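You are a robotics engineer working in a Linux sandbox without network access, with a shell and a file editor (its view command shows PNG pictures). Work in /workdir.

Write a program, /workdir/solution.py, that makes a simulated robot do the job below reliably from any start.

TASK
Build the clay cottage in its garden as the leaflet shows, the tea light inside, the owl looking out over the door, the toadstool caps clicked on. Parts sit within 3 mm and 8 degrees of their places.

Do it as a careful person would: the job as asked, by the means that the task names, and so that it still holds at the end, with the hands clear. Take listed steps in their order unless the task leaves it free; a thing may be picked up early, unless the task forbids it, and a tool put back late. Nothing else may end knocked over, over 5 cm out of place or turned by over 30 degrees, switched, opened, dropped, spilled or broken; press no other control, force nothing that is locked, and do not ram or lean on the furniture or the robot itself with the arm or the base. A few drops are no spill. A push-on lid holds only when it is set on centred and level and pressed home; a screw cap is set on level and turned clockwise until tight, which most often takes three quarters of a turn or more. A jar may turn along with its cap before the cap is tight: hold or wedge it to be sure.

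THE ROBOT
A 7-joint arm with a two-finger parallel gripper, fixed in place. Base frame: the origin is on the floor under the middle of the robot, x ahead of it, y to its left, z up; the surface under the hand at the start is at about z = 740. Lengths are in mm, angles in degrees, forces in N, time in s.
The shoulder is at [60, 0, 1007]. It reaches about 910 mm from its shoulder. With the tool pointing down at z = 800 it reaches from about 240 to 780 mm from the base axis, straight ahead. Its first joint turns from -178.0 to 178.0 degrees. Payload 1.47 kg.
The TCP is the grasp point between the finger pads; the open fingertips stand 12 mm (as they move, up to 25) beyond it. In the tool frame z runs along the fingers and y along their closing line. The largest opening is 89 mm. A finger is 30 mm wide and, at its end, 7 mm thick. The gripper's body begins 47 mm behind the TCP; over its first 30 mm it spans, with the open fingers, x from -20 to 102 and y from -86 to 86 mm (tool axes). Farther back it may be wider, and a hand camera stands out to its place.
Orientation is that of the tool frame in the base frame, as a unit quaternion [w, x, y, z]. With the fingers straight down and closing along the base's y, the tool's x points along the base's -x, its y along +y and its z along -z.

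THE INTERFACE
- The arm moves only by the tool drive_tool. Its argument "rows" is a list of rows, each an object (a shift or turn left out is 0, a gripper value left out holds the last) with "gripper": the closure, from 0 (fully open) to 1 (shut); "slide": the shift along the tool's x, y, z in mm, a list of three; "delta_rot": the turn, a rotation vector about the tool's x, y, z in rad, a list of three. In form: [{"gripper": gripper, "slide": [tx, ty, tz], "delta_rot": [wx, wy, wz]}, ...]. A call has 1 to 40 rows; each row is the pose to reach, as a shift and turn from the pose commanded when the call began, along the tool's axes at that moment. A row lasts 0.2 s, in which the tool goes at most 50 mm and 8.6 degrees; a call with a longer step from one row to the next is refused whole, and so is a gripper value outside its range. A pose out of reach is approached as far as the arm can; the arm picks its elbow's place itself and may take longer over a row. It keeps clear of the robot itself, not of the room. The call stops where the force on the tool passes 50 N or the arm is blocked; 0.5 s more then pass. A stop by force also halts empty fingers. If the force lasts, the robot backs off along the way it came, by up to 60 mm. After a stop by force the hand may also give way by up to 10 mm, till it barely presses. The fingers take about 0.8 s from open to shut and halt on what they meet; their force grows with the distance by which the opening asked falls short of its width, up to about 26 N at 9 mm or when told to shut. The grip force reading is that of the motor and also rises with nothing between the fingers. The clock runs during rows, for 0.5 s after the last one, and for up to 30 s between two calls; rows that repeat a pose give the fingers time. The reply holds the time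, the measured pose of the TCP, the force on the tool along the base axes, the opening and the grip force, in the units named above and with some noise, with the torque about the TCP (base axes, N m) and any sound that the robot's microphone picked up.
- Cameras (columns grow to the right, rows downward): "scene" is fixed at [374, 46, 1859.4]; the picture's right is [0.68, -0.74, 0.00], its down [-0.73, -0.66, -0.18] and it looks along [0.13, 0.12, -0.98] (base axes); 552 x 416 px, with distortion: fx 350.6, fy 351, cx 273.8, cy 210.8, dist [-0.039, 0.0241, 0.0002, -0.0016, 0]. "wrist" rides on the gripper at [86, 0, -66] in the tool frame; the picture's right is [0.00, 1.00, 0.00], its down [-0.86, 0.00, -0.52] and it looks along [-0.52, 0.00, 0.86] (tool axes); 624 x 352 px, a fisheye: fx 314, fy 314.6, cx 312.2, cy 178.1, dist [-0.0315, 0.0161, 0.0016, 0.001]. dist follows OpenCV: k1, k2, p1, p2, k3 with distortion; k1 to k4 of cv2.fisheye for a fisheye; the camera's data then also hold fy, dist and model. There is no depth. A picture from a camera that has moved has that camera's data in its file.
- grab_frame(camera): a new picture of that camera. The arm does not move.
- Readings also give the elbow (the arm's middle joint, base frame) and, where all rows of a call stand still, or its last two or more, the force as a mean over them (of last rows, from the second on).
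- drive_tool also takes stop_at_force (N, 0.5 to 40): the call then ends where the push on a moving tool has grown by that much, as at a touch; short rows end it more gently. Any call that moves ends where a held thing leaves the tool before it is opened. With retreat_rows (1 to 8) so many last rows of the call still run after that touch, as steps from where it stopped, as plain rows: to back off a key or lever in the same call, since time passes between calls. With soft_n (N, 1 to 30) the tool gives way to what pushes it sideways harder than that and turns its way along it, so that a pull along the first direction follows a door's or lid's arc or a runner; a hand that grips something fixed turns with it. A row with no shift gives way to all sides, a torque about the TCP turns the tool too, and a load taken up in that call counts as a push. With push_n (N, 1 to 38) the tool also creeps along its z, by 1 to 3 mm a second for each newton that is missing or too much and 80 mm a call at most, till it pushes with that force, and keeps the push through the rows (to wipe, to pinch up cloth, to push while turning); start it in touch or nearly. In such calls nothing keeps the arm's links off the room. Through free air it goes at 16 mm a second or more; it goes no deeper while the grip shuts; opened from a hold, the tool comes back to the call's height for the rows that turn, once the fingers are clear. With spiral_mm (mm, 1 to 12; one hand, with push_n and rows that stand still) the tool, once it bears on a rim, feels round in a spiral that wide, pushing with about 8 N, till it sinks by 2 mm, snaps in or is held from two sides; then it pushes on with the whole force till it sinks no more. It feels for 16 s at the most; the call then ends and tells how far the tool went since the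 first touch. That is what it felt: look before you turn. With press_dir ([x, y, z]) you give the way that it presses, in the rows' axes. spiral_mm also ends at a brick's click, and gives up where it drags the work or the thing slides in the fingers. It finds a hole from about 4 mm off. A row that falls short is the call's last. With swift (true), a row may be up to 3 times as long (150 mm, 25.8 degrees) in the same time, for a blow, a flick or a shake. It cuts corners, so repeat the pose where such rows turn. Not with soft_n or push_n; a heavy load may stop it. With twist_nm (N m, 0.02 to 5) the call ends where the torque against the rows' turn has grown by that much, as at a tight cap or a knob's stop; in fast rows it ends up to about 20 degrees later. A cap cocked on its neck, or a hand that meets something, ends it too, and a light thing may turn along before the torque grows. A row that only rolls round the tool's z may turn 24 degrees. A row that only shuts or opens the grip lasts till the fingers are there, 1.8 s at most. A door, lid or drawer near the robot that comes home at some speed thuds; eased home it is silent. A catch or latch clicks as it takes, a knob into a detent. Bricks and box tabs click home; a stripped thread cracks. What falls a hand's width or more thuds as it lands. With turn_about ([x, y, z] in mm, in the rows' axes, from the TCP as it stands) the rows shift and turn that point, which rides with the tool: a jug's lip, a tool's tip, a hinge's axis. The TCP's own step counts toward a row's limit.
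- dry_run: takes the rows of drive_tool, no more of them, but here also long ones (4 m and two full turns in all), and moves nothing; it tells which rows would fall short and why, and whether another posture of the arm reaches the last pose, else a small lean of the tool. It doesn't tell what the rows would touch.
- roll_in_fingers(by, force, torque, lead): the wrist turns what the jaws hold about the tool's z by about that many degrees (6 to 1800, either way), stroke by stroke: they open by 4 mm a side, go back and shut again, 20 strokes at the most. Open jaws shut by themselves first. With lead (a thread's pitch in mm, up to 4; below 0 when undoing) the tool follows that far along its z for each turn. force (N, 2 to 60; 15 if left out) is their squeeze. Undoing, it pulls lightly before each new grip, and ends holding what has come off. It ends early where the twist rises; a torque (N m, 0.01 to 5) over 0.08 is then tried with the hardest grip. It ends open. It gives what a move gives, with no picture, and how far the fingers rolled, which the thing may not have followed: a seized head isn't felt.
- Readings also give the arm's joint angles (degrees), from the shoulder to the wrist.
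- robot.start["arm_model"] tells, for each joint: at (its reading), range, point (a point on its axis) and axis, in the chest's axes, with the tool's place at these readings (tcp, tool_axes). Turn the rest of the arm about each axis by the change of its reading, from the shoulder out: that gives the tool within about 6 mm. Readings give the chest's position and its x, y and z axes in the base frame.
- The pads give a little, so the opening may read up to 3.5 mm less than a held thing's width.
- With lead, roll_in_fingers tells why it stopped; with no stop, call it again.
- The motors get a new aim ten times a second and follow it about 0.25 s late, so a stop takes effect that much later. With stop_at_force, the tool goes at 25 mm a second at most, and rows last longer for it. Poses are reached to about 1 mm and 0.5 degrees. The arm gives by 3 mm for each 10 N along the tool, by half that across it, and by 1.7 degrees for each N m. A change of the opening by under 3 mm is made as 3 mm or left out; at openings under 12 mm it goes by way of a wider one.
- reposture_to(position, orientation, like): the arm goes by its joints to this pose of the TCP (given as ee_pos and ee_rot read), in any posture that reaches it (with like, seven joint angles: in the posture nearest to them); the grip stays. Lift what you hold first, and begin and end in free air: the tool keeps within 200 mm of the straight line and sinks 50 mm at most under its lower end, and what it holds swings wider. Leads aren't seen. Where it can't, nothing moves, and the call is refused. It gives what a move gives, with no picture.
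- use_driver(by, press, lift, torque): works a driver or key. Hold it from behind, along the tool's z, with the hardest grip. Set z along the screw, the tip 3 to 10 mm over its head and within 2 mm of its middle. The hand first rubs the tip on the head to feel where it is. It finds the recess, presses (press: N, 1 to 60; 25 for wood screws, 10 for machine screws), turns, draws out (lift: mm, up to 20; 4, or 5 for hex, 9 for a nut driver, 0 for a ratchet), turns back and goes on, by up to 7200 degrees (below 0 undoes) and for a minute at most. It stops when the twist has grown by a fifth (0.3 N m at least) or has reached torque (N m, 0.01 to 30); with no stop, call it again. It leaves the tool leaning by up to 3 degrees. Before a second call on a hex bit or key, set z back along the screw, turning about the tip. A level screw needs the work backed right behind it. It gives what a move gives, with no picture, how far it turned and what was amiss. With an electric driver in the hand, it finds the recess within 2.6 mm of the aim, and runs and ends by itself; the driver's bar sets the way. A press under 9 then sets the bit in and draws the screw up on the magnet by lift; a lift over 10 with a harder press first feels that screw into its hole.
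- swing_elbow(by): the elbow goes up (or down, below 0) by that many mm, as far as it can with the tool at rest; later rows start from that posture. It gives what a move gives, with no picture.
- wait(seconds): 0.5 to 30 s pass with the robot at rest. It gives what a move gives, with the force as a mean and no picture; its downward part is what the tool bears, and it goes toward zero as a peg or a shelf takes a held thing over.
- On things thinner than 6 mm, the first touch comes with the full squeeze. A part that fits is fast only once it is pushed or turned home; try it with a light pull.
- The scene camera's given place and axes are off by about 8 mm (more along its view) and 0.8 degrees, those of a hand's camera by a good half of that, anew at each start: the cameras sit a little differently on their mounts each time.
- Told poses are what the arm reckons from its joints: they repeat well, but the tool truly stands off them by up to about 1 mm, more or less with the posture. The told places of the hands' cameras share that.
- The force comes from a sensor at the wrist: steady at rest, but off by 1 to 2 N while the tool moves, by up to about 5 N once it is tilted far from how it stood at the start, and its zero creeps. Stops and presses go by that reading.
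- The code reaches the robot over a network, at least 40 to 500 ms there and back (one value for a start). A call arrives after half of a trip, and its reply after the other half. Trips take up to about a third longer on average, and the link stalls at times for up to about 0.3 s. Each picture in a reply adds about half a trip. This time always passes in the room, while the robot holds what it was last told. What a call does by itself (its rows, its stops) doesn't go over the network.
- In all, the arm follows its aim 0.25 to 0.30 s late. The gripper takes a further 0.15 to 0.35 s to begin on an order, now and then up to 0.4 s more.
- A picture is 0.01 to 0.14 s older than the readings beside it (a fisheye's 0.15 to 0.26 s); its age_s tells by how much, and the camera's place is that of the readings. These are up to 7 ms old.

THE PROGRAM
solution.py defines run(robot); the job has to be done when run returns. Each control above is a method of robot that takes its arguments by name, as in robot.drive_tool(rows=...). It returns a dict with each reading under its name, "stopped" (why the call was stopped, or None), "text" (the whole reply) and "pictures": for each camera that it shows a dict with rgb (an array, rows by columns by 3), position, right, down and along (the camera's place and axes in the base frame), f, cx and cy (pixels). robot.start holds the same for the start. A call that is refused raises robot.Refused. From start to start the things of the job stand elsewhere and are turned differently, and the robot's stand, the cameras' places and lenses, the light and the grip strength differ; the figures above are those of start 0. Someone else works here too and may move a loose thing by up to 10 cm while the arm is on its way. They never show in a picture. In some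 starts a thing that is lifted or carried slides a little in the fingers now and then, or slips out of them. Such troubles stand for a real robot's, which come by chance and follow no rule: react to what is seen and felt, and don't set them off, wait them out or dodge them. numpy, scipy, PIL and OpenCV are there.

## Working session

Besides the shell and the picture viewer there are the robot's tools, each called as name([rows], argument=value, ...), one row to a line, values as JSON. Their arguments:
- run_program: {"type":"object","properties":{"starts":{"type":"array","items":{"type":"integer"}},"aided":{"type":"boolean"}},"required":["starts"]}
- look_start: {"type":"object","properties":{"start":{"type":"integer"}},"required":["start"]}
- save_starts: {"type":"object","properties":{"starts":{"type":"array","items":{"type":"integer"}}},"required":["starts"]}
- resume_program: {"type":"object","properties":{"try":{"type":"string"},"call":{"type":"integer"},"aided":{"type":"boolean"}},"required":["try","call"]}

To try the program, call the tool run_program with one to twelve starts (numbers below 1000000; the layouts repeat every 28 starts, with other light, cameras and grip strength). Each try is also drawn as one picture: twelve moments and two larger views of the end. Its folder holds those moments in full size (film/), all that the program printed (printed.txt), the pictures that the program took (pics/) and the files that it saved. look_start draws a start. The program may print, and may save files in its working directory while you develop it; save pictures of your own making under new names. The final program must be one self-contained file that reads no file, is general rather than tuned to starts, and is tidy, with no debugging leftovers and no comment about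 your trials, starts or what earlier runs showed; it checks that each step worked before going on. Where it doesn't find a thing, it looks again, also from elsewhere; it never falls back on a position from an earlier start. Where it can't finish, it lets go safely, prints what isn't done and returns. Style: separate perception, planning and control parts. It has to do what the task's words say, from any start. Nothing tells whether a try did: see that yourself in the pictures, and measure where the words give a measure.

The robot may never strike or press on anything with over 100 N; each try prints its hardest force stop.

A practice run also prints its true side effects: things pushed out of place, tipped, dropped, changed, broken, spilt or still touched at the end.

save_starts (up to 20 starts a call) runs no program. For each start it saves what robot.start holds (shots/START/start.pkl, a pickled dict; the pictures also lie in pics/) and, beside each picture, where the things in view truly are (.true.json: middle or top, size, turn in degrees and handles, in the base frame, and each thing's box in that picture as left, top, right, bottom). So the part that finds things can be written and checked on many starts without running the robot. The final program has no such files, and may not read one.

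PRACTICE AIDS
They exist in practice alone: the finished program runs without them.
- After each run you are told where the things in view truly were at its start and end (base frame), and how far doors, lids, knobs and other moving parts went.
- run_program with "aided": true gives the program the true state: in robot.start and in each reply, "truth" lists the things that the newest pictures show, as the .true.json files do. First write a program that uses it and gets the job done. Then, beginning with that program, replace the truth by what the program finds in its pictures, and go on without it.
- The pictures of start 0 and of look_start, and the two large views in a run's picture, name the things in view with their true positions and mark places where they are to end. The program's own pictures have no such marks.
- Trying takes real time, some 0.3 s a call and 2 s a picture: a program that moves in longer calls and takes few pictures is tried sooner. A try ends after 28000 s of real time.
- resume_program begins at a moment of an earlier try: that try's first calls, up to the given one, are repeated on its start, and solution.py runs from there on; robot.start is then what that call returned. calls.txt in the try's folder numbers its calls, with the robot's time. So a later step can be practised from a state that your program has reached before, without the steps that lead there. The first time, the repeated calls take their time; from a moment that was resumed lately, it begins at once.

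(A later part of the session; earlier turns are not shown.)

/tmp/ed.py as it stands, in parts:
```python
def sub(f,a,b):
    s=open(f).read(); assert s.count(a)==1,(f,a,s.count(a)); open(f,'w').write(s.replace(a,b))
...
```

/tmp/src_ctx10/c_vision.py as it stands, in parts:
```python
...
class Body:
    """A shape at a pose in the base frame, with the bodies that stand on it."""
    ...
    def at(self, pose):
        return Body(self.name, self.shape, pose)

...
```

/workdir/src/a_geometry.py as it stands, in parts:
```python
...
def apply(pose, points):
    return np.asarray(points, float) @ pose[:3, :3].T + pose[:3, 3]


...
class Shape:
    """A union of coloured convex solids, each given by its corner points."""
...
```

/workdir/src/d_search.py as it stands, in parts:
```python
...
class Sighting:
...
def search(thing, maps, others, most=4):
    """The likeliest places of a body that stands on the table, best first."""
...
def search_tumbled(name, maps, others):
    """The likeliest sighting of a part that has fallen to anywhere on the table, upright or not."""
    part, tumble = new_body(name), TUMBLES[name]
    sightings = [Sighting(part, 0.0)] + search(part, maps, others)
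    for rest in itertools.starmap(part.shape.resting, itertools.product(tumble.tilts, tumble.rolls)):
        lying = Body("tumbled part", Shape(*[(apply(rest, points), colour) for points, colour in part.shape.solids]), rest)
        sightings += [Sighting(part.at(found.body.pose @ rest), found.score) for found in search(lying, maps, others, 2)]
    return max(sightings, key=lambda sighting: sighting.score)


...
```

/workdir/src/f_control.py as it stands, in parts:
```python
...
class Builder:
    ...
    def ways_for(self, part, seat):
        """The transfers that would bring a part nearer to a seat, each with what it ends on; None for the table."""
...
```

```bash
cd /workdir && sed -n 400,770p src/f_control.py
```

```text
    def fit(self, body, view, sigmas, spans=None):
        return fit_body([view], body, self.world.bodies(body), sigmas, spans)

    def follow_up(self, body, view, reach):
        """Corrects a body's place within reach of where it is thought to be; tells whether the view shows it."""
        turning = 0 if SYMMETRY[body.name] == ROUND else min(8.0, 80 * reach / body.shape.radius)
        fit = self.fit(body, view, (reach, reach, 0.1, 0.02, 0.02, turning), (reach, reach, 0, 0, 0, turning))
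        if fit.score > self.SEEN:
            body.move_to(fit.pose)
        return fit.score > self.SEEN

    def close_ups(self, part, like, opening):
        """Views of a part from nearby, from one side after the other."""
        for turned, tilted in ((0, 0), (50, -20), (-50, -20)):
            yield self.pilot.look_at(part.middle, 130 + part.shape.radius, turn(z=turned) @ like @ turn(y=tilted),
                                     max(opening, 50))

    def shows_standing(self, part, view):
        """Corrects the place of a part on the table, or along its slot; tells whether the view shows it."""
        rack = self.world.support(part)
        if not rack:
            return self.follow_up(part, view, 6)
        if not self.follow_up(rack, view, 5):
            return False
        fit = self.fit(part, view, (3, 0.2, 0.02, 0.02, 0.02, 0.05), (8, 0, 0, 0, 0, 0))
        if fit.score > self.SEEN:
            part.move_to(fit.pose)
        return fit.score > self.SEEN

    def pinpoint(self, part, like, opening):
        """Finds exactly where a part is, or gives it up as lost."""
        rack = self.world.support(part)
        views = self.close_ups(part, turn(z=40) @ like if rack else like, opening)
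        if not (self.measure(part) if part.toppled else any(self.shows_standing(part, view) for view in views)):
            self.world.lose(part)
            raise Trouble(f"the {part.name} is not where it was")

    def still_there(self, part):
        return self.fit(part, self.camera.view(), (0.5, 0.5, 0.3, 0.05, 0.05, 0.3)).score > self.SEEN

    def shows_seated(self, part):
        """Whether any of a few close views shows a part in its seat."""
        for view in self.close_ups(part, self.arm.aim, self.arm.opening):
            self.follow_up(self.world.named("plate"), view, 4)
            fit = self.fit(part, view, (0.3, 0.3, 0.02, 0.02, 0.02, 0.2 * (SYMMETRY[part.name] != ROUND)))
            if fit.score > self.SEEN:
                part.move_to(fit.pose)
                return True
        return False

    def find_heading(self, part):
        """Corrects the heading of a seated part, by the middle one of what a few close views tell."""
        angles = []
        for view in self.close_ups(part, self.arm.aim, self.arm.opening):
            self.follow_up(self.world.named("plate"), view, 4)
            fit = self.fit(part, view, (0.6, 0.6, 0.1, 0.02, 0.02, 10), (0, 0, 0, 0, 0, 12))
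            if fit.score > self.SEEN:
                angles.append(wrap(yaw_of(fit.pose) - yaw_of(part.pose)))
        note("HEADING", np.array(angles))
        part.move_to(part.pose @ turn(z=np.median(angles or [0])))

    def shows_stray(self, name):
        """Whether the table shows one more of a kind of part than is known."""
        self.sweep()
        found = search(new_body(name), self.camera.maps(self.views), self.world.bodies())
        return any(sighting.score > self.SURE for sighting in found)


# ======================================================================================
# Control: the work itself.
# ======================================================================================


@dataclass
class Load:
    """A part in the hand: its grip, where it came from, and the opening at which the fingers met it."""
    part: Body
    grip: Grip
    support: Body
    origin: np.ndarray
    opening: float


class Builder:
    """Puts the kit together, part by part."""

    ATTEMPTS, STAGES, PROBES, PATIENCE, TURNS = 6, 5, 26, 12, 3
    HOME, BESIDE, FLARE, MOST_SLIDE, ASKEW = 2.5, 3.2, 0.04, 13.0, 3.5
    GENTLE, FIRM, PRESSES = 3.0, 9.0, (14, 26, 40)

    def __init__(self, robot):
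        self.arm, self.world = Arm(robot), World()
        self.camera = Camera(robot, self.arm)
        self.pilot = Pilot(self.arm, self.camera, self.world)
        self.scout = Scout(self.pilot)
        self.load, self.done = None, []

    def build(self):
        self.scout.survey()
        for seat in SEATS:
            self.fill(seat)
            self.done.append(seat)

    def fill(self, seat):
        for attempt in range(self.ATTEMPTS):
            try:
                if attempt:
                    self.start_over(seat)
                self.bring(seat)
                self.inspect(seat)
                if seat.swivels:
                    self.straighten(seat)
                if seat.clicks:
                    self.click(self.world.seated[seat])
                return
            except Trouble as trouble:
                print(f"{seat.name}: {trouble}")
                note("TROUBLE", trouble)
        raise Trouble(f"the {seat.name} could not be put in its place")

    def start_over(self, seat):
        """Empties the hand, looks at everything anew, and puts back what has left its seat."""
        self.put_back()
        self.pilot.rest()
        for part in self.world.loose(seat.name):
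            if part.name in TUMBLES:
                self.world.lose(part)
        self.scout.take_stock()
        for earlier in self.done:
            if earlier not in self.world.seated:
                self.fill(earlier)

    def bring(self, seat):
        for _ in range(self.STAGES):
            if seat not in self.world.seated:
                self.fetch(seat)
        if seat not in self.world.seated:
            raise Trouble("it cannot be got into a handy position")

    def ways_for(self, part, seat):
        """The transfers that would bring a part nearer to a seat, each with what it ends on; None for the table."""
        host, terrain = self.world.named(seat.host), self.world.terrain(part)
        if part.toppled and part.name in TUMBLES:
            yield plan_righting(part, self.scout.free_places(part), terrain), None
            return
        target, tips = host.pose @ seat.pose, (0, 3, -3, 6, -6) if self.world.support(part) else (0,)
        direct = plan_transfer(part, [target], seat.depth, terrain, tips)
        yield direct, host
        if not direct or direct.cost > 2 * STAGING_COST:
            places = self.scout.free_places(part)
            staged = plan_staging(part, places, target, seat.depth, terrain, tips)
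            yield staged or part.toppled and plan_laying(part, places, target, seat.depth, terrain), None

    def fetch(self, seat):
        """Takes a part to its seat or, if no grip suits both ends of that way, to a handier place on the table."""
        parts = self.world.loose(seat.name)
        plans = [(transfer, part, support) for part in parts for transfer, support in self.ways_for(part, seat) if transfer]
        if not plans:
            raise Trouble("there is no way to grip it" if parts else "it is not to be seen")
        transfer, part, support = min(plans, key=lambda plan: plan[0].cost)
        note("==", part.name, round(transfer.cost, 1), "w", transfer.grip.width, "lean", round(180 - tilt_of(transfer.grip.tool)),
             "tip", transfer.tip, "STAGING" * (support is None), [p[0] and round(float(p[0].cost), 1) for p in plans],
             round(tilt_of(transfer.target)), round(apply(transfer.target, part.shape.corners)[:, 2].min() - 740))
        tumbled = part.toppled and part.name in TUMBLES
        self.pilot.unwind()
        self.take(part, transfer)
        if support:
            self.put(transfer.target, support, seat.depth, seat.ledge)
            part.move_to(support.pose @ seat.pose)
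            self.world.seated[seat] = part
        else:
            self.put(transfer.target)
        self.withdraw(transfer.grip)
        if tumbled:
            self.world.lose(part)
            if not self.scout.finds_near(part):
                raise Trouble("it has not stayed where it was set down")

    def take(self, part, transfer):
        grip, support = transfer.grip, self.world.support(part)
        part.move_to(transfer.source)
        for _ in range(2):
            self.scout.pinpoint(part, transfer.tool_at(part.pose), transfer.opening)
            self.approach(part, transfer)
            if self.scout.still_there(part):
                break
        self.grasp(part, transfer)
        self.world.remove(part)
        astray = difference(self.arm.pose, transfer.tool_at(part.pose)) * (1, 0, 1, 0, 1, 0)
        self.pilot.held = part.at(step(astray) @ inverse(grip.tool))
        self.load = Load(part, grip, support, part.pose, self.arm.opening)
        self.arm.sounds = ""
        self.arm.lift(12, 4.0)
        self.check_hold()

    def approach(self, part, transfer):
        self.pilot.travel(raised(transfer.tool_at(part.pose), transfer.grip.depth + 5), transfer.opening)

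    def grasp(self, part, transfer):
        if self.arm.sink(transfer.tool_at(part.pose), np.zeros(3), 3.0, 4):
            raise Trouble("the fingers met something on their way down")
        self.arm.set_opening(transfer.grip.width - SQUEEZE if part.name in TAPERED else 0)
        note("gripped", self.arm.opening, transfer.grip.width, difference(transfer.tool_at(part.pose), self.arm.pose))
        if abs(self.arm.opening - transfer.grip.width) > 3.5:
            self.arm.set_opening(transfer.opening)
            raise Trouble("it is not between the fingers")

    def check_hold(self):
        if abs(self.arm.opening - self.load.opening) > 3:
            raise Trouble("it has slipped")

    def aim_at(self, support):
        """Looks past the held part at what it is to sit on."""
        view = self.camera.view()
        view.hand.append(self.pilot.held.at(self.arm.pose @ self.pilot.held.pose))
        base = self.world.named("rack" if support.name == "rack" else "plate")
        if not self.scout.follow_up(base, view, 3):
            raise Trouble(f"the {base.name} is not where it was")
        if support is not base:
            self.scout.follow_up(support, view, 1)

    def put(self, target, support=None, depth=0.0, ledge=0.0):
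        """Sets the held part down at a pose, on the table or into the guides of a support, and opens the fingers."""
        self.pilot.travel(raised(target, depth + HOVER) @ inverse(self.pilot.held.pose))
        if support:
            relative = inverse(support.pose) @ target
            self.aim_at(support)
            target = support.pose @ relative
            self.insert(target, depth + HOVER, ledge)
        else:
            self.touch_down(target, HOVER)
        self.arm.set_opening(self.load.grip.opening(RELEASE_GAP))
        self.unload(target, support)

    def unload(self, pose, support):
        self.load.part.move_to(pose)
        self.world.add(self.load.part, support)
        self.load = self.pilot.held = None

    def held_from(self, target):
        """The held part's pose in the frame of a target."""
        return inverse(target) @ self.arm.pose @ self.pilot.held.pose

    def lower(self, target, force):
        """Lowers the held part towards a pose until it bears with a force; gives its height above that pose."""
        held = self.pilot.held
        self.arm.sink(raised(target, -OVERTRAVEL) @ inverse(held.pose), held.pose[:3, 3], 1.0, force)
        self.check_hold()
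        note("lower", force, difference(target, self.arm.pose @ held.pose), self.arm.sounds)
        return self.held_from(target)[2, 3]

    def touch_down(self, target, height):
        """Brings the held part to a height above a pose, and lowers it gently from there."""
        start = raised(target, height) @ inverse(self.pilot.held.pose)
        self.arm.follow([raised(self.arm.aim, max(start[2, 3] - self.arm.aim[2, 3] - 3, 0)), start], 3.0)
        return self.lower(target, self.GENTLE)

    def insert(self, target, clear, ledge):
        """Feels for the way in: a part that stays on a rim under a push is lifted and tried a little aside.

        A part that has slid in the fingers stops short although it is home. So one that stops a little short is
        also set on the ledge beside the seat, which tells how low it hangs. That comes late where it may just stand
        on the rim: a gable that is lifted while it is off its place can draw the door out of its groove.
        """
        hunt, rim, home, gauged = Hunt(self.pilot.held.shape), 0.0, self.HOME, False
        below_rim = min(ledge, PLATE_TOP - GROOVE_FLOOR) - 1.5
        for probe in range(self.PROBES):
            offset = hunt.likeliest()
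            note("probe", difference(np.eye(4), offset)[[0, 1, 5]])
            if self.touch_down(target @ offset, clear) < home:
                return
            landing, height = self.held_from(target), self.lower(target @ offset, self.FIRM)
            if height < home:
                return
            if height < rim - 6:
                hunt = Hunt(self.pilot.held.shape)
            rim, clear = height, height + 4
            if height < self.MOST_SLIDE and not gauged and (landing[2, 3] < below_rim or probe >= self.PATIENCE):
                clear, gauged = clear + ledge, True
                beside = target @ shift(y=self.BESIDE + ledge * self.FLARE)
                home += max(self.touch_down(beside, clear) - ledge, 0)
                note("gauge", round(home - self.HOME, 1), "APPLIED" * bool(home - self.HOME > 2))
            if height > home:
                hunt.missed(offset, landing)
        raise Trouble("it does not go in")

    def withdraw(self, grip):
        self.arm.lift(grip.depth + 5, 8.0)

    def put_back(self):
        """Returns what is in the hand to where it came from, or notes that it was lost under the hand."""
        load = self.load
        if load:
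            self.arm.set_opening(0)
            if self.arm.opening > 2.5:
                load.opening = self.arm.opening
                self.put(load.origin, load.support, *[RACK_DEPTH * bool(load.support)] * 2)
                self.withdraw(load.grip)
            else:
                pose = self.arm.pose @ self.pilot.held.pose
                self.unload(raised(pose, load.origin[2, 3] - pose[2, 3]), None)
                self.world.lose(load.part)

    def inspect(self, seat):
        """A part was felt to go home. If it can't be made out there, it must at least be nowhere else."""
        if not self.scout.shows_seated(self.world.seated[seat]):
            note("NOT SEEN SEATED")
            if self.scout.shows_stray(seat.name):
                self.world.remove(self.world.seated.pop(seat))
                raise Trouble("it has not stayed in its place")

    def straighten(self, seat):
        """Turns a part on its peg until it is seen to face its way."""
        part, host = self.world.seated[seat], self.world.named(seat.host)
        for _ in range(self.TURNS):
            self.scout.find_heading(part)
            error = wrap(yaw_of(part.pose) - yaw_of(host.pose @ seat.pose))
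            transfer = plan_transfer(part, [part.pose @ turn(z=-error)], 0, self.world.terrain(part))
            note("STRAIGHTEN", round(error, 1), transfer and transfer.grip.width)
            if abs(error) < self.ASKEW or transfer is None:
                return
            self.approach(part, transfer)
            self.grasp(part, transfer)
            self.arm.follow([transfer.tool_at(transfer.target)], 3.0)
            self.arm.set_opening(transfer.grip.opening(RELEASE_GAP))
            part.move_to(transfer.target)
            self.withdraw(transfer.grip)

    def click(self, part):
        """Presses a cap home with the shut fingertips, harder each time, until it is heard to snap."""
        tool = plan_press(part, self.world.terrain(part))
        if tool is None:
            raise Trouble("there is no room to press it")
        self.pilot.travel(raised(tool, HOVER), 0)
        stroke = press_stroke(tool)
        for force in self.PRESSES:
            self.arm.follow(stroke[:1], 3.0)
            self.arm.drive(stroke, stop_at_force=force)
            note("press", force, self.arm.sounds, difference(tool, self.arm.pose), self.arm.stopped)
            if "snap" in self.arm.sounds:
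                break
        self.arm.follow([raised(tool, HOVER)], 6.0)
        if "snap" not in self.arm.sounds:
            raise Trouble("it does not click")

    def stand_clear(self):
        """Lets go of whatever is still held, as low as it will go, and takes the hand away."""
        with contextlib.suppress(Trouble):
            self.put_back()
        with contextlib.suppress(Trouble):
            if self.load:
                self.arm.sink(raised(self.arm.aim, TABLE_Z - self.arm.aim[2, 3]), np.zeros(3), 3.0, 4)
                self.arm.set_opening(self.load.grip.opening(RELEASE_GAP))
            self.pilot.rest()


def run(robot):
    builder = Builder(robot)
    try:
        builder.build()
    except Exception as trouble:
        left = ", ".join(seat.name for seat in SEATS if seat not in builder.done or seat not in builder.world.seated)
        print(f"Stopped: {trouble}. Not done: {left}.")
    else:
        print("The cottage and its garden are built.")
    finally:
        builder.stand_clear()
```

```bash
cd /workdir && python3 dev/final.py; ls runs | tail -30; cat dev/j_ins.py; cat dev/j_right.py; cat dev/j_tier.py; cat dev/hook.py; cat dev/mk.sh; cat dev/ed.py
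```

```text
once only: ['__len__', 'run']
2143 lines; long: [(1010, 123), (1011, 121), (1942, 124)]
050_start171
050_start172
050_start173
050_start174
050_start175
050_start176
051_start159
052_start159
053_start159
054_start159
055_start159
056_start159
057_start177
057_start178
057_start179
057_start180
057_start181
057_start182
057_start183
057_start184
057_start185
057_start186
058_start178
058_start180
059_start178
060_start178
061_start182
061_start183
061_start184
062_start184
def job(b):
    seat=[s for s in SEATS if s.name=='doorway gable'][0]
    part=b.world.loose('doorway gable')[0]; host=b.world.named('plate'); target=host.pose@seat.pose
    tr=plan_transfer(part,[target],seat.depth,b.world.terrain(part),(0,))
    sup=b.world.support(part); b.world.remove(part)
    b.pilot.held=part.at(inverse(tr.grip.tool)); b.load=Load(part,tr.grip,sup,part.pose,b.arm.opening)
    lw=Builder.lower
    def lower(self,t,f):
        h=lw(self,t,f)
        if f>5:
            o=self.camera.robot.grab_frame(camera="wrist"); w=self.camera.robot.wait(seconds=0.5)
            note('    T',[(t['name'][:9],t['centre'],t.get('tilt'),t['yaw']) for t in o['truth'] if 'door' in t['name']], w['force'], w['torque'])
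        return h
    Builder.lower=lower
    b.PROBES=10
    b.aim_at(host); target=host.pose@seat.pose; note('target',target[:3,3],yaw_of(target))
    b.insert(target,seat.depth+HOVER,seat.ledge)
def job(b):
    def truth(tag,name):
        o=b.camera.robot.grab_frame(camera="wrist"); note(tag,[(t['centre'],t.get('tilt'),t['yaw']) for t in o['truth'] if name.split()[-1] in t['name'] and ('pot' in t['name'])==('pot' in name)])
    td=Builder.touch_down; wd=Builder.withdraw; cur=[None]
    def touch(self,*a):
        truth('   HOVER',cur[0]); return td(self,*a)
    def withdraw(self,*a): wd(self,*a); truth('   LEFT',cur[0])
    Builder.touch_down=touch; Builder.withdraw=withdraw
    for x in b.world.bodies():
        if x.name in TUMBLES and 'tier' not in x.name: b.world.lose(x)
    b.pilot.rest(); b.scout.take_stock()
    loose=b.world.loose
    for name in NAMES:
        cur[0]=name; seat=[s for s in SEATS if s.name==name][0]
        for k in range(4):
            T=[p for p in loose(name) if p.toppled]
            if not T: break
            b.world.loose=lambda n: T if n==name and T[0] in b.world.standing and not b.load and T[0].toppled else loose(n)
            try: b.fetch(seat)
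            except Trouble as t:
                note("TROUBLE",t); b.world.loose=loose; b.start_over(seat)
            b.world.loose=loose
    b.stand_clear()
def job(b):
    def truth(tag):
        o=b.camera.robot.grab_frame(camera="wrist"); note(tag,[(t['name'],t['centre'],t.get('tilt'),t['yaw']) for t in o['truth'] if t['name'].startswith(NAME.split()[0])])
        if b.pilot.held:
            h=b.pilot.held.at(b.arm.pose@b.pilot.held.pose); note('   believed',h.middle,round(tilt_of(h.pose),1),b.arm.opening)
    td=Builder.touch_down; wd=Builder.withdraw
    def touch(self,*a):
        truth('HOVER'); return td(self,*a)
    def withdraw(self,*a): wd(self,*a); truth('LEFT')
    Builder.touch_down=touch; Builder.withdraw=withdraw
    part=b.world.loose(NAME)[0]
    if TILT:
        b.pilot.rest(); b.scout.sweep()
        places=b.scout.free_places(part); T=b.world.terrain(part)
        tr=None; G=grips_of(NAME,True); old=[g.most_lean for g in G]
        for g in G: g.most_lean=88
        for tilt in range(TILT,80,-5):
            for gap in (0,16,32,48,64):
                tr=tr or plan_transfer(part,[on_table(*p[:2],yaw)@raised(part.shape.resting(tilt),gap) for p in places for yaw in range(0,360,30)],0,T,by_edges=True)
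            if tr: break
        for g,o in zip(G,old): g.most_lean=o
        note("HARNESS",tilt,tr.target[:3,3])
        b.take(part,tr); b.pilot.travel(raised(tr.target,HOVER)@inverse(b.pilot.held.pose)); b.arm.follow([tr.tool_at(tr.target)],3.); b.arm.set_opening(70); b.unload(tr.target,None); b.withdraw(tr.grip)
    b.world.lose(part)
    b.pilot.rest(); b.scout.take_stock()
    b.ATTEMPTS=2
    b.fill([s for s in SEATS if s.name==NAME][0])
    b.stand_clear()


# ---- development hooks (not part of the final program)
import pickle as _pickle, time as _time, traceback as _tb
np.set_printoptions(precision=2, suppress=True, linewidth=200)
_LOG = {"views": [], "fits": [], "moves": []}
_OUT = open("notes.txt", "w")
_STATE = {"calls": 0, "t": 0}
def note(*a, reply=None):
    if reply is not None:
        if reply.get("heard"): note("heard", reply["heard"])
        return
    print("[%d]" % _STATE["calls"], *a, file=_OUT, flush=True)
class _Spy:
    def __init__(self, robot):
        self._r = robot; self.start = robot.start; self.Refused = robot.Refused
    def __getattr__(self, name):
        f = getattr(self._r, name)
        def call(**k):
            o = f(**k); _STATE["calls"] += 1
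            if name == "grab_frame":
                _LOG["views"].append(dict(o["pictures"]["wrist"], truth=o.get("truth"), call=_STATE["calls"]))
            else:
                _LOG["moves"].append((_STATE["calls"], name, k, {x: y for x, y in o.items() if x not in ("pictures", "truth")}))
            return o
        return call
_fit_body = fit_body
_view = Camera.view
def _v(self):
    v = _view(self); v.index = len(_LOG["views"]) - 1
    _LOG["views"][-1].update(opening=self.arm.opening, tool=self.arm.pose.copy(), correction=self.correction.copy()); return v
Camera.view = _v
def fit_body(views, body, others, sigmas, spans=None):
    f = _fit_body(views, body, others, sigmas, spans)
    if len(views) == 1 and max(sigmas) < 10: note('  fit', body.name, difference(body.pose, f.pose), round(f.score, 2), f.count)
    if len(views) == 1:
        _LOG["fits"].append(dict(view=views[0].index, name=body.name, pose=body.pose, others=[(o.name, o.pose) for o in others],
                                 hand=[(o.name, o.pose) for o in views[0].hand[1:]], sigmas=sigmas, spans=spans, fit=f.pose, score=f.score, count=f.count))
    return f
_run = run
def run(robot):
    t = _time.process_time()
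    try:
        _run(_Spy(robot))
    except Exception:
        note(_tb.format_exc()); print(_tb.format_exc()[-600:])
    finally:
        note("cpu %.0f s" % (_time.process_time() - t))
        _pickle.dump(_LOG, open("log.pkl", "wb"))
#!/bin/bash
cd /workdir && cat src/*.py dev/hook.py > solution.py && python3 -c "import ast;ast.parse(open('solution.py').read())"
def sub(f,a,b):
    s=open(f).read(); assert s.count(a)==1,(f,a,s.count(a)); open(f,'w').write(s.replace(a,b))
K,V,S,P,C=['/workdir/src/'+n for n in ('b_kit.py','c_vision.py','d_search.py','e_planning.py','f_control.py')]
```

```bash
cd /workdir && ls runs/062* | head -30; cat runs/062*/notes.txt | cut -c1-200 | head -150
```

```text
calls.txt
film
film.png
log.pkl
notes.txt
pics
printed.txt
solution.py
[23] stock plate 0.92
[23] stock rack 0.74
[23] racked door 0.96 [ 0.12  0.24 -0.09 -0.05  0.01 -0.01]
[23] racked side wall 0.85 [ 0.07  0.16 -0.05  0.09 -0.02  0.07]
[23] racked side wall 0.83 [ 0.11  0.09 -0.    0.1  -0.03  0.12]
[23] racked doorway gable 0.78 [-0.02  0.   -0.07  0.01  0.04 -0.03]
[23] racked window gable 0.83 [ 0.01 -0.06 -0.1  -0.07  0.02 -0.07]
[23] stock large tier 0.9
[23] stock medium tier 0.88
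[23] stock small tier 0.82
[23] stock roof 0.16
[23] TUMBLED owl 0.7 [ 572.08 -101.83  751.  ] 97
[33] NEAR owl 0.52 [ 572.25 -101.72  750.65] 97
[33] TUMBLED chimney 0.62 [552.54  66.67 752.61] 86
[44] NEAR chimney 0.5 [552.59  66.66 752.64] 86
[44] TUMBLED chimney pot 0.85 [376.09 104.97 748.01] 90
[55] NEAR chimney pot 0.63 [376.2  105.12 748.23] 90
[55] TUMBLED fence 0.65 [ 581.18 -168.45  745.89] 98
[66] NEAR fence 0.66 [ 581.09 -168.56  745.81] 98
[66] TUMBLED fence 0.62 [808.48  30.18 761.16] 0
[77] NEAR fence 0.39 [802.01  20.23 761.19] 0
[77] TUMBLED cap 0.87 [575.3  316.83 748.8 ] 180
[89] NEAR cap 0.84 [575.47 316.55 748.83] 180
[89] TUMBLED cap 0.79 [ 863.02 -204.59  748.82] 0
[100] NEAR cap 0.74 [ 862.71 -204.56  749.21] 0
[100] TUMBLED tea light 0.72 [618.31 -24.23 758.48] 90
[111] NEAR tea light 0.63 [618.38 -24.34 758.76] 90
[111] roof [0.87] [700.77  59.85]
[111] fence [0.62, 0.26, 0.12, 0.07, 0.05, 0.0] [808.49  30.17]
[111] == tea light 2.4 w 37 lean 62 tip 0 STAGING [2.4] 27 0
[123] measure tea light 0.63 [-0.53 -0.1   0.06 -0.01  0.58  2.72]
[127]   fit tea light [ 0.27  0.02 -0.11 -0.   -0.01  0.  ] 0.73 136
[129] gripped 36.4 37 [ 0.14 -0.22 -0.32  0.04  0.23  0.03]
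[134]    HOVER [([111.0, 428.0, 781.0], 26, 23.0)]
[136] lower 3.0 [-0.45  0.27 -0.04  0.03 -0.12 -0.04] 
[139]    LEFT [([115.0, 434.0, 758.0], 0, 26.0)]
[147] NEAR tea light 0.72 [115.25 434.29 758.12] 0
[147] == owl 2.8 w 23 lean 65 tip 0 STAGING [2.8] 0 0
[158] measure owl 0.63 [ 0.12  0.59  0.06  0.92  2.12 -8.99]
[161]   fit owl [-0.   -0.07  0.04  0.   -0.    0.03] 0.48 305
[162] TROUBLE the fingers met something on their way down
[185] stock plate 0.92
[185] stock rack 0.72
[185] racked door 0.99 [-0.03 -0.79  0.11 -1.41 -0.03 -0.14]
[185] racked side wall 0.83 [ 0.05  0.04  0.2  -0.   -0.03 -0.01]
[185] racked side wall 0.83 [ 0.13 -0.04 -0.07 -0.01 -0.05  0.03]
[185] racked doorway gable 0.76 [ 0.23  0.01 -0.27  0.03 -0.04 -0.05]
[185] racked window gable 0.76 [ 0.04  0.09 -0.29  0.06 -0.01  0.02]
[185] stock large tier 0.87
[185] stock medium tier 0.86
[185] stock small tier 0.81
[185] stock cap 0.79
[185] stock roof 0.88
[185] stock fence 0.64
[185] stock tea light 0.75
[185] TUMBLED owl 0.68 [ 572.17 -101.95  750.94] 97
[194] NEAR owl 0.54 [ 572.46 -101.96  750.7 ] 97
[194] == owl 2.8 w 23 lean 33 tip 0 STAGING [2.8] 0 0
[206] measure owl 0.65 [ 0.11  0.45  0.26  1.06  1.23 -9.  ]
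[209]   fit owl [-0.32 -0.01  0.33 -0.   -0.    0.  ] 0.55 317
[211] gripped 23.2 23 [-0.1  -0.01  0.03  0.02 -0.1   0.16]
[216]    HOVER [([586.0, -62.0, 777.0], 1, 85.0)]
[218] lower 3.0 [-0.51  0.33  0.7  -0.05  0.1  -0.05] 
[221]    LEFT [([586.0, -63.0, 759.0], 0, 85.0)]
[230] NEAR owl 0.7 [586.28 -62.5  760.85] 0
[230] == chimney 0.9 w 26 lean 54 tip 0 STAGING [0.9] 0 0
[242] measure chimney 0.76 [-0.   -0.08 -0.06 -0.18 -0.05 -0.08]
[245]   fit chimney [-0.3   0.05 -0.08 -0.    0.    0.08] 0.88 125
[247] gripped 25.9 26 [ 0.08 -0.1  -0.08 -0.24 -0.18 -0.05]
[252]    HOVER [([122.0, 526.0, 777.0], 1, 173.0)]
[254] lower 3.0 [ 0.03  0.2   0.14 -0.14  0.06 -0.15] 
[257]    LEFT [([122.0, 527.0, 759.0], 0, 173.0)]
[269] NEAR chimney 0.52 [122.11 526.86 759.53] 0
[269] == chimney pot 6.8 w 16 lean 86 tip 0 STAGING [6.8] 24 0
[280] measure chimney pot 0.74 [-0.17  0.07 -0.02 -0.12  1.45 -0.26]
[283]   fit chimney pot [-0.06 -0.12 -0.07 -0.   -0.    0.  ] 0.78 90
[285] gripped 16.0 16 [-0.06  0.13  0.13  0.05 -0.02  0.04]
[290]    HOVER [([471.0, 386.0, 769.0], 158, -107.0)]
[292] lower 3.0 [-0.02  0.29 -0.64 -0.26 -0.27 -0.04] 
[295]    LEFT [([467.0, 383.0, 748.0], 180, -108.0)]
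[305] NEAR chimney pot 0.67 [466.98 383.07 748.11] 0
[305] == fence 2.8 w 62 lean 34 tip 0 STAGING [2.8] 18 10
[316] measure fence 0.04 [ 2.13  4.07 -3.72  1.48 -0.21 -1.32]
[316] TROUBLE the fence is not where it was
[339] stock plate 0.92
[339] stock rack 0.74
[339] racked door 0.97 [-0.02 -0.13  0.02 -0.42 -0.02  0.13]
[339] racked side wall 0.82 [-0.09  0.15  0.03  0.1  -0.02 -0.04]
[339] racked side wall 0.86 [ 0.17  0.04  0.05  0.06 -0.05 -0.19]
[339] racked doorway gable 0.77 [-0.07  0.29 -0.03  0.16 -0.03  0.09]
[339] racked window gable 0.82 [-0.07  0.17 -0.04  0.13  0.02  0.05]
[339] stock large tier 0.9
[339] stock medium tier 0.85
[339] stock small tier 0.8
[339] stock cap 0.77
[339] stock roof 0.91
[339] stock tea light 0.74
[339] stock owl 0.75
[339] stock chimney 0.64
[339] stock chimney pot 0.82
[339] TUMBLED fence 0.75 [ 661.77 -176.71  745.76] 98
[349] NEAR fence 0.75 [809.16  30.42 761.1 ] 0
[349] TUMBLED fence 0.75 [ 661.77 -176.71  745.76] 98
[359] NEAR fence 0.72 [ 661.66 -176.95  745.88] 98
[359] == fence 2.8 w 62 lean 34 tip 0 STAGING [2.8] 18 10
[371] measure fence 0.76 [ 0.06 -0.49 -0.08 -0.28 -0.13 -0.1 ]
[374]   fit fence [ 0.2  -0.04  0.53  0.    0.    0.01] 0.66 177
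[376] gripped 61.9 62 [-0.22  0.1  -0.33  0.04 -0.18  0.01]
[381]    HOVER [([809.0, 30.0, 759.0], 0, -125.0), ([661.0, -129.0, 789.0], 18, 108.0)]
[383] lower 3.0 [-0.17 -1.76 -5.97  0.08 -0.04  0.13] 
[386]    LEFT [([809.0, 30.0, 759.0], 0, -125.0), ([668.0, -126.0, 759.0], 0, 109.0)]
[395] NEAR fence 0.67 [ 667.81 -126.02  761.4 ] 0
[395] == cap 3.6 w 30 lean 116 tip 0 STAGING [3.6] 88 0
[407] measure cap 0.92 [-0.07  0.08  0.51 -0.32  0.31  2.  ]
[410]   fit cap [-0.42  0.29  0.06  0.   -0.   -0.  ] 0.98 84
[412] gripped 29.2 30 [ 0.08  0.38  0.38  0.28 -0.11  0.06]
[417]    HOVER []
[419] lower 3.0 [ 0.07  0.32 -0.2  -0.32 -0.08 -0.01] 
[422]    LEFT []
[432] NEAR cap 0.41 [599.65 163.24 748.76] 180
[432] TROUBLE it has not stayed where it was set down
[455] stock plate 0.92
[455] stock rack 0.74
[455] racked door 0.98 [ 0.16 -0.05  0.14 -1.01 -0.03 -0.46]
[455] racked side wall 0.83 [ 0.3   0.27  0.22  0.15 -0.04  0.04]
[455] racked side wall 0.81 [ 0.16  0.02  0.22  0.02 -0.02  0.01]
[455] racked doorway gable 0.78 [-0.27  0.16  0.08  0.11  0.14 -0.07]
[455] racked window gable 0.84 [-0.01 -0.11  0.08 -0.06  0.04 -0.06]
[455] stock large tier 0.89
[455] stock medium tier 0.88
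[455] stock small tier 0.8
[455] stock roof 0.87
[455] stock tea light 0.73
[455] stock owl 0.7
[455] stock chimney 0.65
[455] stock chimney pot 0.81
[455] stock fence 0.62
[455] stock fence 0.71
[455] TUMBLED cap 0.78 [ 862.95 -205.    748.8 ] 0
[465] NEAR cap 0.77 [ 862.88 -204.75  749.22] 0
[465] TUMBLED cap 0.75 [602.64 151.43 748.82] 180
[477] NEAR cap 0.42 [599.04 154.06 748.78] 180
[477] cap [0.68] [604.56 153.76]
[480] cpu 308 s
```

```bash
cd /workdir && grep -H "slipped\|not between\|Stopped" runs/*/printed.txt | cut -c1-170; ls runs | wc -l; ls runs | awk -F_ '{print $1}' | uniq -c | awk '$1>2'
```

```text
runs/017_start115/printed.txt:large tier: it is not between the fingers
runs/017_start134/printed.txt:side wall: it has slipped
runs/017_start134/printed.txt:Stopped: the side wall could not be put in its place. Not done: side wall, roof, owl, chimney, chimney pot, large tier, medium tier, small t
runs/026_start148/printed.txt:Stopped: the cap could not be put in its place. Not done: cap, fence, fence.
runs/027_start153/printed.txt:medium tier: it is not between the fingers
runs/029_start156/printed.txt:large tier: it is not between the fingers
runs/029_start159/printed.txt:Stopped: the large tier could not be put in its place. Not done: large tier, medium tier, small tier, cap, cap, fence, fence.
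runs/031_start156/printed.txt:Stopped: the window gable could not be put in its place. Not done: window gable, side wall, side wall, roof, owl, chimney, chimney pot, larg
runs/031_start163/printed.txt:Stopped: the doorway gable could not be put in its place. Not done: doorway gable, window gable, side wall, side wall, roof, owl, chimney, c
runs/057_start178/printed.txt:Stopped: the side wall could not be put in its place. Not done: side wall, roof, owl, chimney, chimney pot, large tier, medium tier, small t
runs/057_start180/printed.txt:Stopped: the side wall could not be put in its place. Not done: side wall, roof, owl, chimney, chimney pot, large tier, medium tier, small t
137
      4 006
      8 017
      8 018
     10 019
     10 026
      8 027
     10 029
      3 031
     12 050
     10 057
      3 061
```

```bash
cd /workdir && for r in 006 017 018 019 026 027 029 050 057; do for d in runs/${r}_*; do n=$(grep -v "built" $d/printed.txt | cut -c1-110 | tr '\n' '|' | cut -c1-330); [ -n "$n" ] && echo "$d: $n"; done; done
```

```text
runs/006_start12: |
runs/006_start20: |0.1 40.9 80.0 80.0 0.0|0.2 44.2 70.8 70.8 0.0|0.3 47.4 62.1 62.1 0.0|0.4 50.7 52.9 52.9 0.2|0.5 53.9 43.9 43.9 0.0|0.6 57.2 36.1 36.1 0.0|0.7 60.4 26.9 26.9 0.1|0.8 63.7 17.9 17.9 0.2|0.9 67.0 8.1 8.1 0.1|1.0 70.2 0.0 0.0 22.0|0.85 73.5 12.9 12.9 0.0|0.5 76.9 44.9 44.9 0.1|0 80.4 88.8 88.8 0.0|{'stopped': None, 'text': 'would f
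runs/006_start5: |move [ 511. -260. 1129.] err 2.0 None|
runs/006_start7: |
runs/017_start112: owl: the owl is not where it was|
runs/017_start113: door: the door is not where it was|door: the door is not where it was|door: the door is not where it was|doorway gable: it does not go in|
runs/017_start114: door: the door is not where it was|door: the door is not where it was|window gable: it does not go in|window gable: it does not go in|window gable: the window gable is not where it was|
runs/017_start115: door: the door is not where it was|large tier: it is not between the fingers|
runs/017_start116: medium tier: the arm was stopped (stopped in row 6: the held thing left the tool; the commanded pose is now th|
runs/017_start118: door: the door is not where it was|door: the door is not where it was|
runs/017_start134: side wall: it does not go in|side wall: it does not go in|side wall: it does not go in|side wall: it has slipped|side wall: the side wall is not where it was|side wall: the side wall is not where it was|Stopped: the side wall could not be put in its place. Not done: side wall, roof, owl, chimney, chimney pot, la|
runs/018_start122: k()|    ~~~~~~~~~~~~~^^|  File "solution.py", line 1705, in put_back|    self.put(load.origin, load.support, *[RACK_DEPTH * bool(load.support)] * 2)|    ~~~~~~~~^^^^^^^^^^^^^^^^^^^^^^^^^^^^^^^^^^^^^^^^^^^^^^^^^^^^^^^^^^^^^^^^^^^|  File "solution.py", line 1647, in put|    self.insert(target, depth + HOVER, ledge)|    ~~~~~~~~~~~
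runs/018_start123: .py", line 1568, in fill|    self.fetch(seat)|    ~~~~~~~~~~^^^^^^|  File "solution.py", line 1598, in fetch|    self.put(transfer.target, host, seat.depth, seat.ledge)|    ~~~~~~~~^^^^^^^^^^^^^^^^^^^^^^^^^^^^^^^^^^^^^^^^^^^^^^^|  File "solution.py", line 1647, in put|    self.insert(target, depth + HOVER, ledge)|    ~~~~~~~~~~~
runs/018_start124: owl: the owl is not where it was|
runs/018_start125: .py", line 1568, in fill|    self.fetch(seat)|    ~~~~~~~~~~^^^^^^|  File "solution.py", line 1598, in fetch|    self.put(transfer.target, host, seat.depth, seat.ledge)|    ~~~~~~~~^^^^^^^^^^^^^^^^^^^^^^^^^^^^^^^^^^^^^^^^^^^^^^^|  File "solution.py", line 1647, in put|    self.insert(target, depth + HOVER, ledge)|    ~~~~~~~~~~~
runs/018_start126: fence: it is not to be seen|fence: it is not to be seen|fence: it is not to be seen|
runs/018_start127: tea light: the tea light is not where it was|.py", line 1568, in fill|    self.fetch(seat)|    ~~~~~~~~~~^^^^^^|  File "solution.py", line 1598, in fetch|    self.put(transfer.target, host, seat.depth, seat.ledge)|    ~~~~~~~~^^^^^^^^^^^^^^^^^^^^^^^^^^^^^^^^^^^^^^^^^^^^^^^|  File "solution.py", line 1647, in put|    self.insert(
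runs/019_start129: tea light: the tea light is not where it was|
runs/019_start130: owl: the owl is not where it was|
runs/019_start133: medium tier: the medium tier is not where it was|
runs/019_start135: chimney pot: the chimney pot is not where it was|
runs/019_start136: chimney: the chimney is not where it was|
runs/019_start138: window gable: it does not go in|small tier: the arm was stopped (stopped in row 4: the held thing left the tool; the commanded pose is now the|
runs/019_start139: owl: the owl is not where it was|
runs/026_start141: side wall: the arm was stopped (stopped in row 4: the held thing left the tool; the commanded pose is now the |large tier: the arm was stopped (stopped in row 5: the held thing left the tool; the commanded pose is now the|
runs/026_start148: tea light: the tea light is not where it was|cap: it does not click|cap: it does not click|cap: it does not click|cap: it does not click|cap: it does not click|cap: it does not click|Stopped: the cap could not be put in its place. Not done: cap, fence, fence.|
runs/027_start141: large tier: the arm was stopped (stopped in row 9: the held thing left the tool; the commanded pose is now the|large tier: the arm was stopped (stopped in row 3: the held thing left the tool; the commanded pose is now the|
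runs/027_start153: medium tier: it is not between the fingers|
runs/029_start156: large tier: it is not between the fingers|large tier: the arm was stopped (stopped in row 19: the held thing left the tool; the commanded pose is now th|
runs/029_start159: large tier: the arm was stopped (stopped in row 6: the held thing left the tool; the commanded pose is now the|large tier: it is not to be seen|large tier: it is not to be seen|large tier: it is not to be seen|large tier: the large tier is not where it was|large tier: the large tier is not where it was|Stopped: the large tier co
runs/029_start162: medium tier: the medium tier is not where it was|
runs/050_start167: cap: the cap is not where it was|
runs/050_start170: window gable: the arm was stopped (stopped in row 4: the held thing left the tool; the commanded pose is now t|
runs/050_start172: tea light: the tea light is not where it was|side wall: it does not go in|
runs/050_start175: owl: the owl is not where it was|
runs/050_start176: owl: the owl is not where it was|
runs/057_start178: doorway gable: it does not go in|side wall: it does not go in|side wall: it does not go in|side wall: it does not go in|side wall: the arm was stopped (stopped in row 4: the held thing left the tool; the commanded pose is now the |side wall: it does not go in|side wall: it does not go in|Stopped: the side wall could not be put i
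runs/057_start180: side wall: the arm was stopped (stopped in row 6: the held thing left the tool; the commanded pose is now the |side wall: there is no way to grip it|side wall: there is no way to grip it|side wall: there is no way to grip it|side wall: there is no way to grip it|side wall: there is no way to grip it|Stopped: the side wall could 
runs/057_start182: small tier: the arm was stopped (stopped in row 4: the held thing left the tool; the commanded pose is now the|
```

```bash
cd /workdir && cat > /tmp/e1.py <<'EOF'
exec(open('/workdir/dev/ed.py').read())
sub(S,'''        lying = Body("tumbled part", Shape(*[(apply(rest, points), colour) for points, colour in part.shape.solids]), rest)
        sightings += [Sighting(part.at(found.body.pose @ rest), found.score) for found in search(lying, maps, others, 2)]
''','''        lying = Shape(*[(apply(rest, points), colour) for points, colour in part.shape.solids])
        sightings += [Sighting(part.at(found.body.pose @ rest), found.score)
                      for found in search(Body("tumbled part", lying, rest), maps, others, 2)]
''')
sub(C,'''        plans = [(transfer, part, support) for part in parts for transfer, support in self.ways_for(part, seat) if transfer]
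''','''        plans = [(transfer, part, support) for part in parts
                 for transfer, support in self.ways_for(part, seat) if transfer]
''')
EOF
python3 /tmp/e1.py && python3 dev/final.py && python3 dev/restore.py 058_start178 93 dev/j_ins.py && sed -n 85,100p runs/057_start178/calls.txt | cut -c1-150
```

```text
once only: ['run', '__len__']
2145 lines; long: []
85 243.3 s drive_tool
86 245.2 s drive_tool
87 245.6 s grab_frame
88 249.3 s drive_tool
89 251.0 s drive_tool
90 253.7 s drive_tool
91 256.3 s drive_tool
92 262.4 s drive_tool
93 264.7 s drive_tool
94 265.1 s grab_frame
95 266.8 s drive_tool
96 275.7 s drive_tool
97 282.4 s drive_tool
98 285.5 s drive_tool
99 288.6 s drive_tool
100 293.1 s drive_tool
```

resume_program(try="057_start178", call=94, aided=true)

```text
start 178: the program ran to its end; ended at 377 s after 53 calls; force stops 0; side effects: ct front gable is still touched; picture: runs/063_start178/film.png
truly, at the start (base frame, mm): garden plate middle [577.0, 63.0, 780.0], turned 106.0 degrees; electric tea light middle [466.0, -306.0, 758.0], turned -15.0 degrees; cottage door middle [460.0, 323.0, 773.0], turned -96.0 degrees; doorway gable middle [618.0, 306.0, 802.0], turned -96.0 degrees; cottage side wall middle [512.0, 317.0, 782.0], turned -96.0 degrees; window gable middle [670.0, 300.0, 802.0], turned -96.0 degrees; cottage side wall middle [564.0, 312.0, 782.0], turned -96.0 degrees; cottage roof middle [628.0, -240.0, 783.0], turned -51.0 degrees; chimney middle [475.0, -231.0, 759.0], turned 132.0 degrees; chimney pot middle [481.0, -386.0, 748.0], turned -167.0 degrees; little owl middle [469.0, -137.0, 759.0], turned -36.0 degrees; large fir tier middle [340.0, 139.0, 750.0], turned 18.0 degrees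; medium fir tier middle [372.0, 531.0, 750.0], turned -122.0 degrees; small fir tier middle [719.0, 395.0, 757.0], turned 171.0 degrees; picket fence middle [462.0, -476.0, 759.0], turned 5.0 degrees; picket fence middle [332.0, -200.0, 759.0], turned 53.0 degrees
truly, at the end (base frame, mm): garden plate middle [576.0, 64.0, 780.0], turned 106.0 degrees; electric tea light middle [566.0, 17.0, 762.0], turned 18.0 degrees; cottage door middle [605.0, 30.0, 772.0], turned 106.0 degrees; doorway gable middle [602.0, 30.0, 811.0], turned 106.0 degrees; cottage side wall middle [512.0, 317.0, 782.0], turned -96.0 degrees; window gable middle [670.0, 300.0, 802.0], turned -96.0 degrees; cottage side wall middle [564.0, 312.0, 782.0], turned -96.0 degrees; cottage roof middle [628.0, -240.0, 783.0], turned -51.0 degrees; chimney middle [475.0, -231.0, 759.0], turned 132.0 degrees; chimney pot middle [481.0, -386.0, 748.0], turned -167.0 degrees; little owl middle [469.0, -137.0, 759.0], turned -36.0 degrees; large fir tier middle [340.0, 139.0, 750.0], turned 18.0 degrees; medium fir tier middle [372.0, 531.0, 750.0], turned -122.0 degrees; small fir tier middle [719.0, 395.0, 757.0], turned 171.0 degrees; picket fence middle [462.0, -476.0, 759.0], turned 5.0 degrees; picket fence middle [332.0, -200.0, 759.0], turned 53.0 degrees
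JOB TROUBLE it does not go in
```

```bash
cd /workdir && cat runs/063_start178/notes.txt | cut -c1-260
```

```text
[1]   fit plate [-0.23  0.   -0.01  0.    0.   -0.03] 0.95 636
[1] target [605.01  28.79 744.09] 106.38408860577229
[1] probe [0. 0. 0.]
[4] lower 3.0 [ 0.12 -0.32  9.79 -0.13 -0.22 -0.12] 
[5] lower 9.0 [-1.95 -0.73  8.99  0.08  0.08 -0.12] 
[7]     T [('cottage d', [605.0, 29.0, 771.0], 2, 106.0), ('doorway g', [603.0, 28.0, 809.0], 1, 106.0)] [2.4, -2.1, -0.1] [-0.1, -0.13, 0.04]
[7] probe [0.  0.4 0. ]
[9] lower 3.0 [-1.25  0.11  9.9   0.08  0.65 -0.28] 
[10] lower 9.0 [-0.96 -0.1  10.    0.15  0.56 -0.28] 
[12]     T [('cottage d', [606.0, 29.0, 771.0], 1, 106.0), ('doorway g', [602.0, 29.0, 810.0], 0, 106.0)] [1.6, -2.5, -0.4] [-0.26, -0.14, -0.02]
[12] probe [-0.2   0.2   0.25]
[14] lower 3.0 [ 0.36  0.4  10.39  0.03  0.33 -0.53] 
[15] lower 9.0 [ 0.44 -0.1  10.29  0.01  0.17 -0.37] 
[17]     T [('cottage d', [605.0, 29.0, 771.0], 1, 106.0), ('doorway g', [602.0, 29.0, 810.0], 0, 106.0)] [1.6, -2.7, -0.2] [-0.21, -0.08, -0.03]
[17] probe [-0.6 -0.2  0. ]
[19] lower 3.0 [ 0.84 -0.12 10.09 -0.04 -0.15 -0.12] 
[20] lower 9.0 [ 0.38 -0.12  9.1  -0.13 -0.79 -0.12] 
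[22]     T [('cottage d', [606.0, 29.0, 771.0], 0, 106.0), ('doorway g', [603.0, 28.0, 809.0], 1, 106.0)] [1.3, -1.1, 0.8] [-0.07, -0.06, -0.03]
[22] probe [0.6  0.2  0.25]
[24] lower 3.0 [-0.57 -0.4  10.4   0.15  0.56 -0.37] 
[25] lower 9.0 [-0.32 -0.33 10.3   0.13  0.4   0.2 ] 
[27]     T [('cottage d', [606.0, 30.0, 771.0], 1, 106.0), ('doorway g', [603.0, 30.0, 810.0], 1, 107.0)] [1.2, -2.8, 0.2] [-0.19, -0.13, -0.04]
[27] probe [ 0.   -0.8   0.25]
[29] lower 3.0 [ 0.43 -0.39 10.19  0.17  0.14  0.2 ] 
[30] lower 9.0 [ 0.32 -0.16  9.79  0.12 -0.18  0.2 ] 
[32]     T [('cottage d', [606.0, 29.0, 771.0], 0, 106.0), ('doorway g', [603.0, 29.0, 810.0], 1, 107.0)] [1.4, -1.9, 0.6] [-0.19, 0.02, -0.01]
[32] probe [ 0.  -0.2  0.5]
[34] lower 3.0 [ 0.2  -0.1   9.89  0.12 -0.18 -0.05] 
[35] lower 9.0 [ 0.32 -0.14  9.5   0.08 -0.5  -0.05] 
[37]     T [('cottage d', [606.0, 29.0, 771.0], 0, 106.0), ('doorway g', [603.0, 29.0, 810.0], 1, 107.0)] [0.8, -1.4, -0.3] [-0.14, -0.08, -0.02]
[37] probe [-0.4   0.6   0.25]
[39] lower 3.0 [ 0.48 -0.29  9.49  0.1  -0.34  0.2 ] 
[40] lower 9.0 [-0.07  0.38  9.89  0.26  0.21  0.29] 
[42]     T [('cottage d', [605.0, 29.0, 771.0], 0, 106.0), ('doorway g', [602.0, 29.0, 810.0], 1, 107.0)] [0.1, 0.6, 0.3] [-0.04, -0.02, 0.0]
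[42] probe [-0.8 -0.4  0. ]
[44] lower 3.0 [ 0.64 -0.18  9.79  0.33  0.12 -0.12] 
[45] lower 9.0 [-0.67  0.    9.19  0.22 -0.11 -0.12] 
[47]     T [('cottage d', [605.0, 30.0, 771.0], 1, 106.0), ('doorway g', [603.0, 28.0, 809.0], 1, 106.0)] [0.0, -1.9, 0.5] [-0.18, 0.06, 0.01]
[47] probe [ 1.  -0.2  0. ]
[49] lower 3.0 [-0.99 -0.05 10.1   0.17  0.72 -0.12] 
[50] lower 9.0 [-0.76 -0.32 10.2   0.17  0.72 -0.12] 
[52]     T [('cottage d', [605.0, 30.0, 772.0], 1, 106.0), ('doorway g', [603.0, 30.0, 810.0], 1, 106.0)] [0.5, -3.3, -0.7] [-0.33, -0.1, -0.01]
[53] cpu 1 s
```

```bash
cd /workdir && for r in 059 060; do echo == $r; cat runs/${r}_start178/notes.txt | cut -c1-230 | head -40; done
```

```text
== 059
== 060
[1]   fit plate [-0.24  0.01 -0.02  0.    0.   -0.04] 0.95 636
[1] target [605.01  28.78 744.09] 106.38041680616564
[1] probe [0. 0. 0.]
[4] lower 3.0 [ 0.1  -0.43  9.79 -0.13 -0.22 -0.12] 
[5] lower 9.0 [-1.85 -0.63  8.89 -0.1  -0.06 -0.12] 
[7]     T [('cottage d', [606.0, 29.0, 771.0], 1, 106.0), ('doorway g', [603.0, 28.0, 809.0], 1, 106.0)] [1.8, -1.9, 0.4] [-0.18, -0.11, 0.01]
[9] lower 3.0 [ 0.29 -0.23 22.19 -0.01  0.01 -0.21] 
[9] gauge 12.2 APPLIED
[9] probe [0. 0. 0.]
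[11] lower 3.0 [ 0.32 -0.21 22.69  0.06 -0.08 -0.21] 
[12] lower 9.0 [ 0.08 -1.38 22.59 -0.17  0.03 -0.21] 
[14]     T [('cottage d', [625.0, 38.0, 761.0], 89, 102.0), ('doorway g', [603.0, 30.0, 823.0], 1, 106.0)] [0.5, 0.0, -0.1] [0.0, 0.03, -0.01]
[14] probe [0.  0.4 0. ]
[16] lower 3.0 [ 0.46 -0.13 22.69  0.06 -0.08 -0.21] 
[17] lower 9.0 [ 0.6  -0.69 22.59  0.06 -0.08 -0.21] 
[19]     T [('cottage d', [625.0, 39.0, 761.0], 87, 103.0), ('doorway g', [602.0, 30.0, 823.0], 1, 106.0)] [0.0, 0.3, 0.3] [-0.01, -0.03, -0.01]
[19] probe [-0.2  -0.4   0.25]
[21] lower 3.0 [ 0.69 -0.28 22.59  0.06 -0.08 -0.46] 
[22] lower 9.0 [-0.29 -0.4  22.59  0.06 -0.08 -0.46] 
[24]     T [('cottage d', [626.0, 39.0, 761.0], 90, 103.0), ('doorway g', [603.0, 30.0, 823.0], 1, 106.0)] [0.5, -0.4, 0.6] [0.07, 0.07, -0.01]
[24] probe [-0.6  0.2  0. ]
[26] lower 3.0 [-0.14 -0.1  22.69  0.06 -0.08 -0.21] 
[27] lower 9.0 [-0.03 -0.44 22.69  0.06 -0.08 -0.12] 
[29]     T [('cottage d', [625.0, 39.0, 761.0], 88, 103.0), ('doorway g', [602.0, 29.0, 823.0], 1, 106.0)] [0.5, 0.1, 0.3] [0.03, 0.07, -0.02]
[29] probe [0.2 0.  0.5]
[31] lower 3.0 [ 0.41 -0.54 22.49 -0.04 -0.15 -0.21] 
[32] lower 9.0 [ 0.47  0.01 22.4   0.17 -0.43 -0.05] 
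[34]     T [('cottage d', [625.0, 39.0, 761.0], 90, 103.0), ('doorway g', [602.0, 30.0, 822.0], 2, 107.0)] [0.2, 0.5, 0.0] [0.01, 0.03, -0.03]
[34] probe [0.   0.8  0.25]
[36] lower 3.0 [ 0.18  0.47 22.69  0.01  0.17  0.2 ] 
[37] lower 9.0 [ 0.63  0.05 22.39  0.06 -0.08  0.29] 
[39]     T [('cottage d', [625.0, 39.0, 761.0], 87, 103.0), ('doorway g', [601.0, 30.0, 822.0], 2, 107.0)] [0.0, -0.2, 0.6] [0.05, 0.05, 0.0]
[39] probe [-0.4 -0.6  0. ]
[41] lower 3.0 [-0.07 -0.52 22.59  0.06 -0.08  0.04] 
[42] lower 9.0 [ 0.19 -0.1  22.49  0.12 -0.18  0.04] 
[44]     T [('cottage d', [625.0, 39.0, 761.0], 89, 103.0), ('doorway g', [603.0, 29.0, 823.0], 2, 106.0)] [0.0, 0.0, 0.3] [0.1, 0.01, -0.01]
[44] probe [-0.4  0.   0.5]
[46] lower 3.0 [-0.25 -0.11 22.69  0.22 -0.11  0.04] 
[47] lower 9.0 [ 0.16 -0.13 22.59  0.22 -0.11  0.04] 
[49]     T [('cottage d', [625.0, 39.0, 761.0], 88, 103.0), ('doorway g', [602.0, 29.0, 822.0], 2, 107.0)] [0.0, 0.1, 0.2] [0.02, 0.0, -0.02]cat: runs/059_start178/notes.txt: No such file or directory
```

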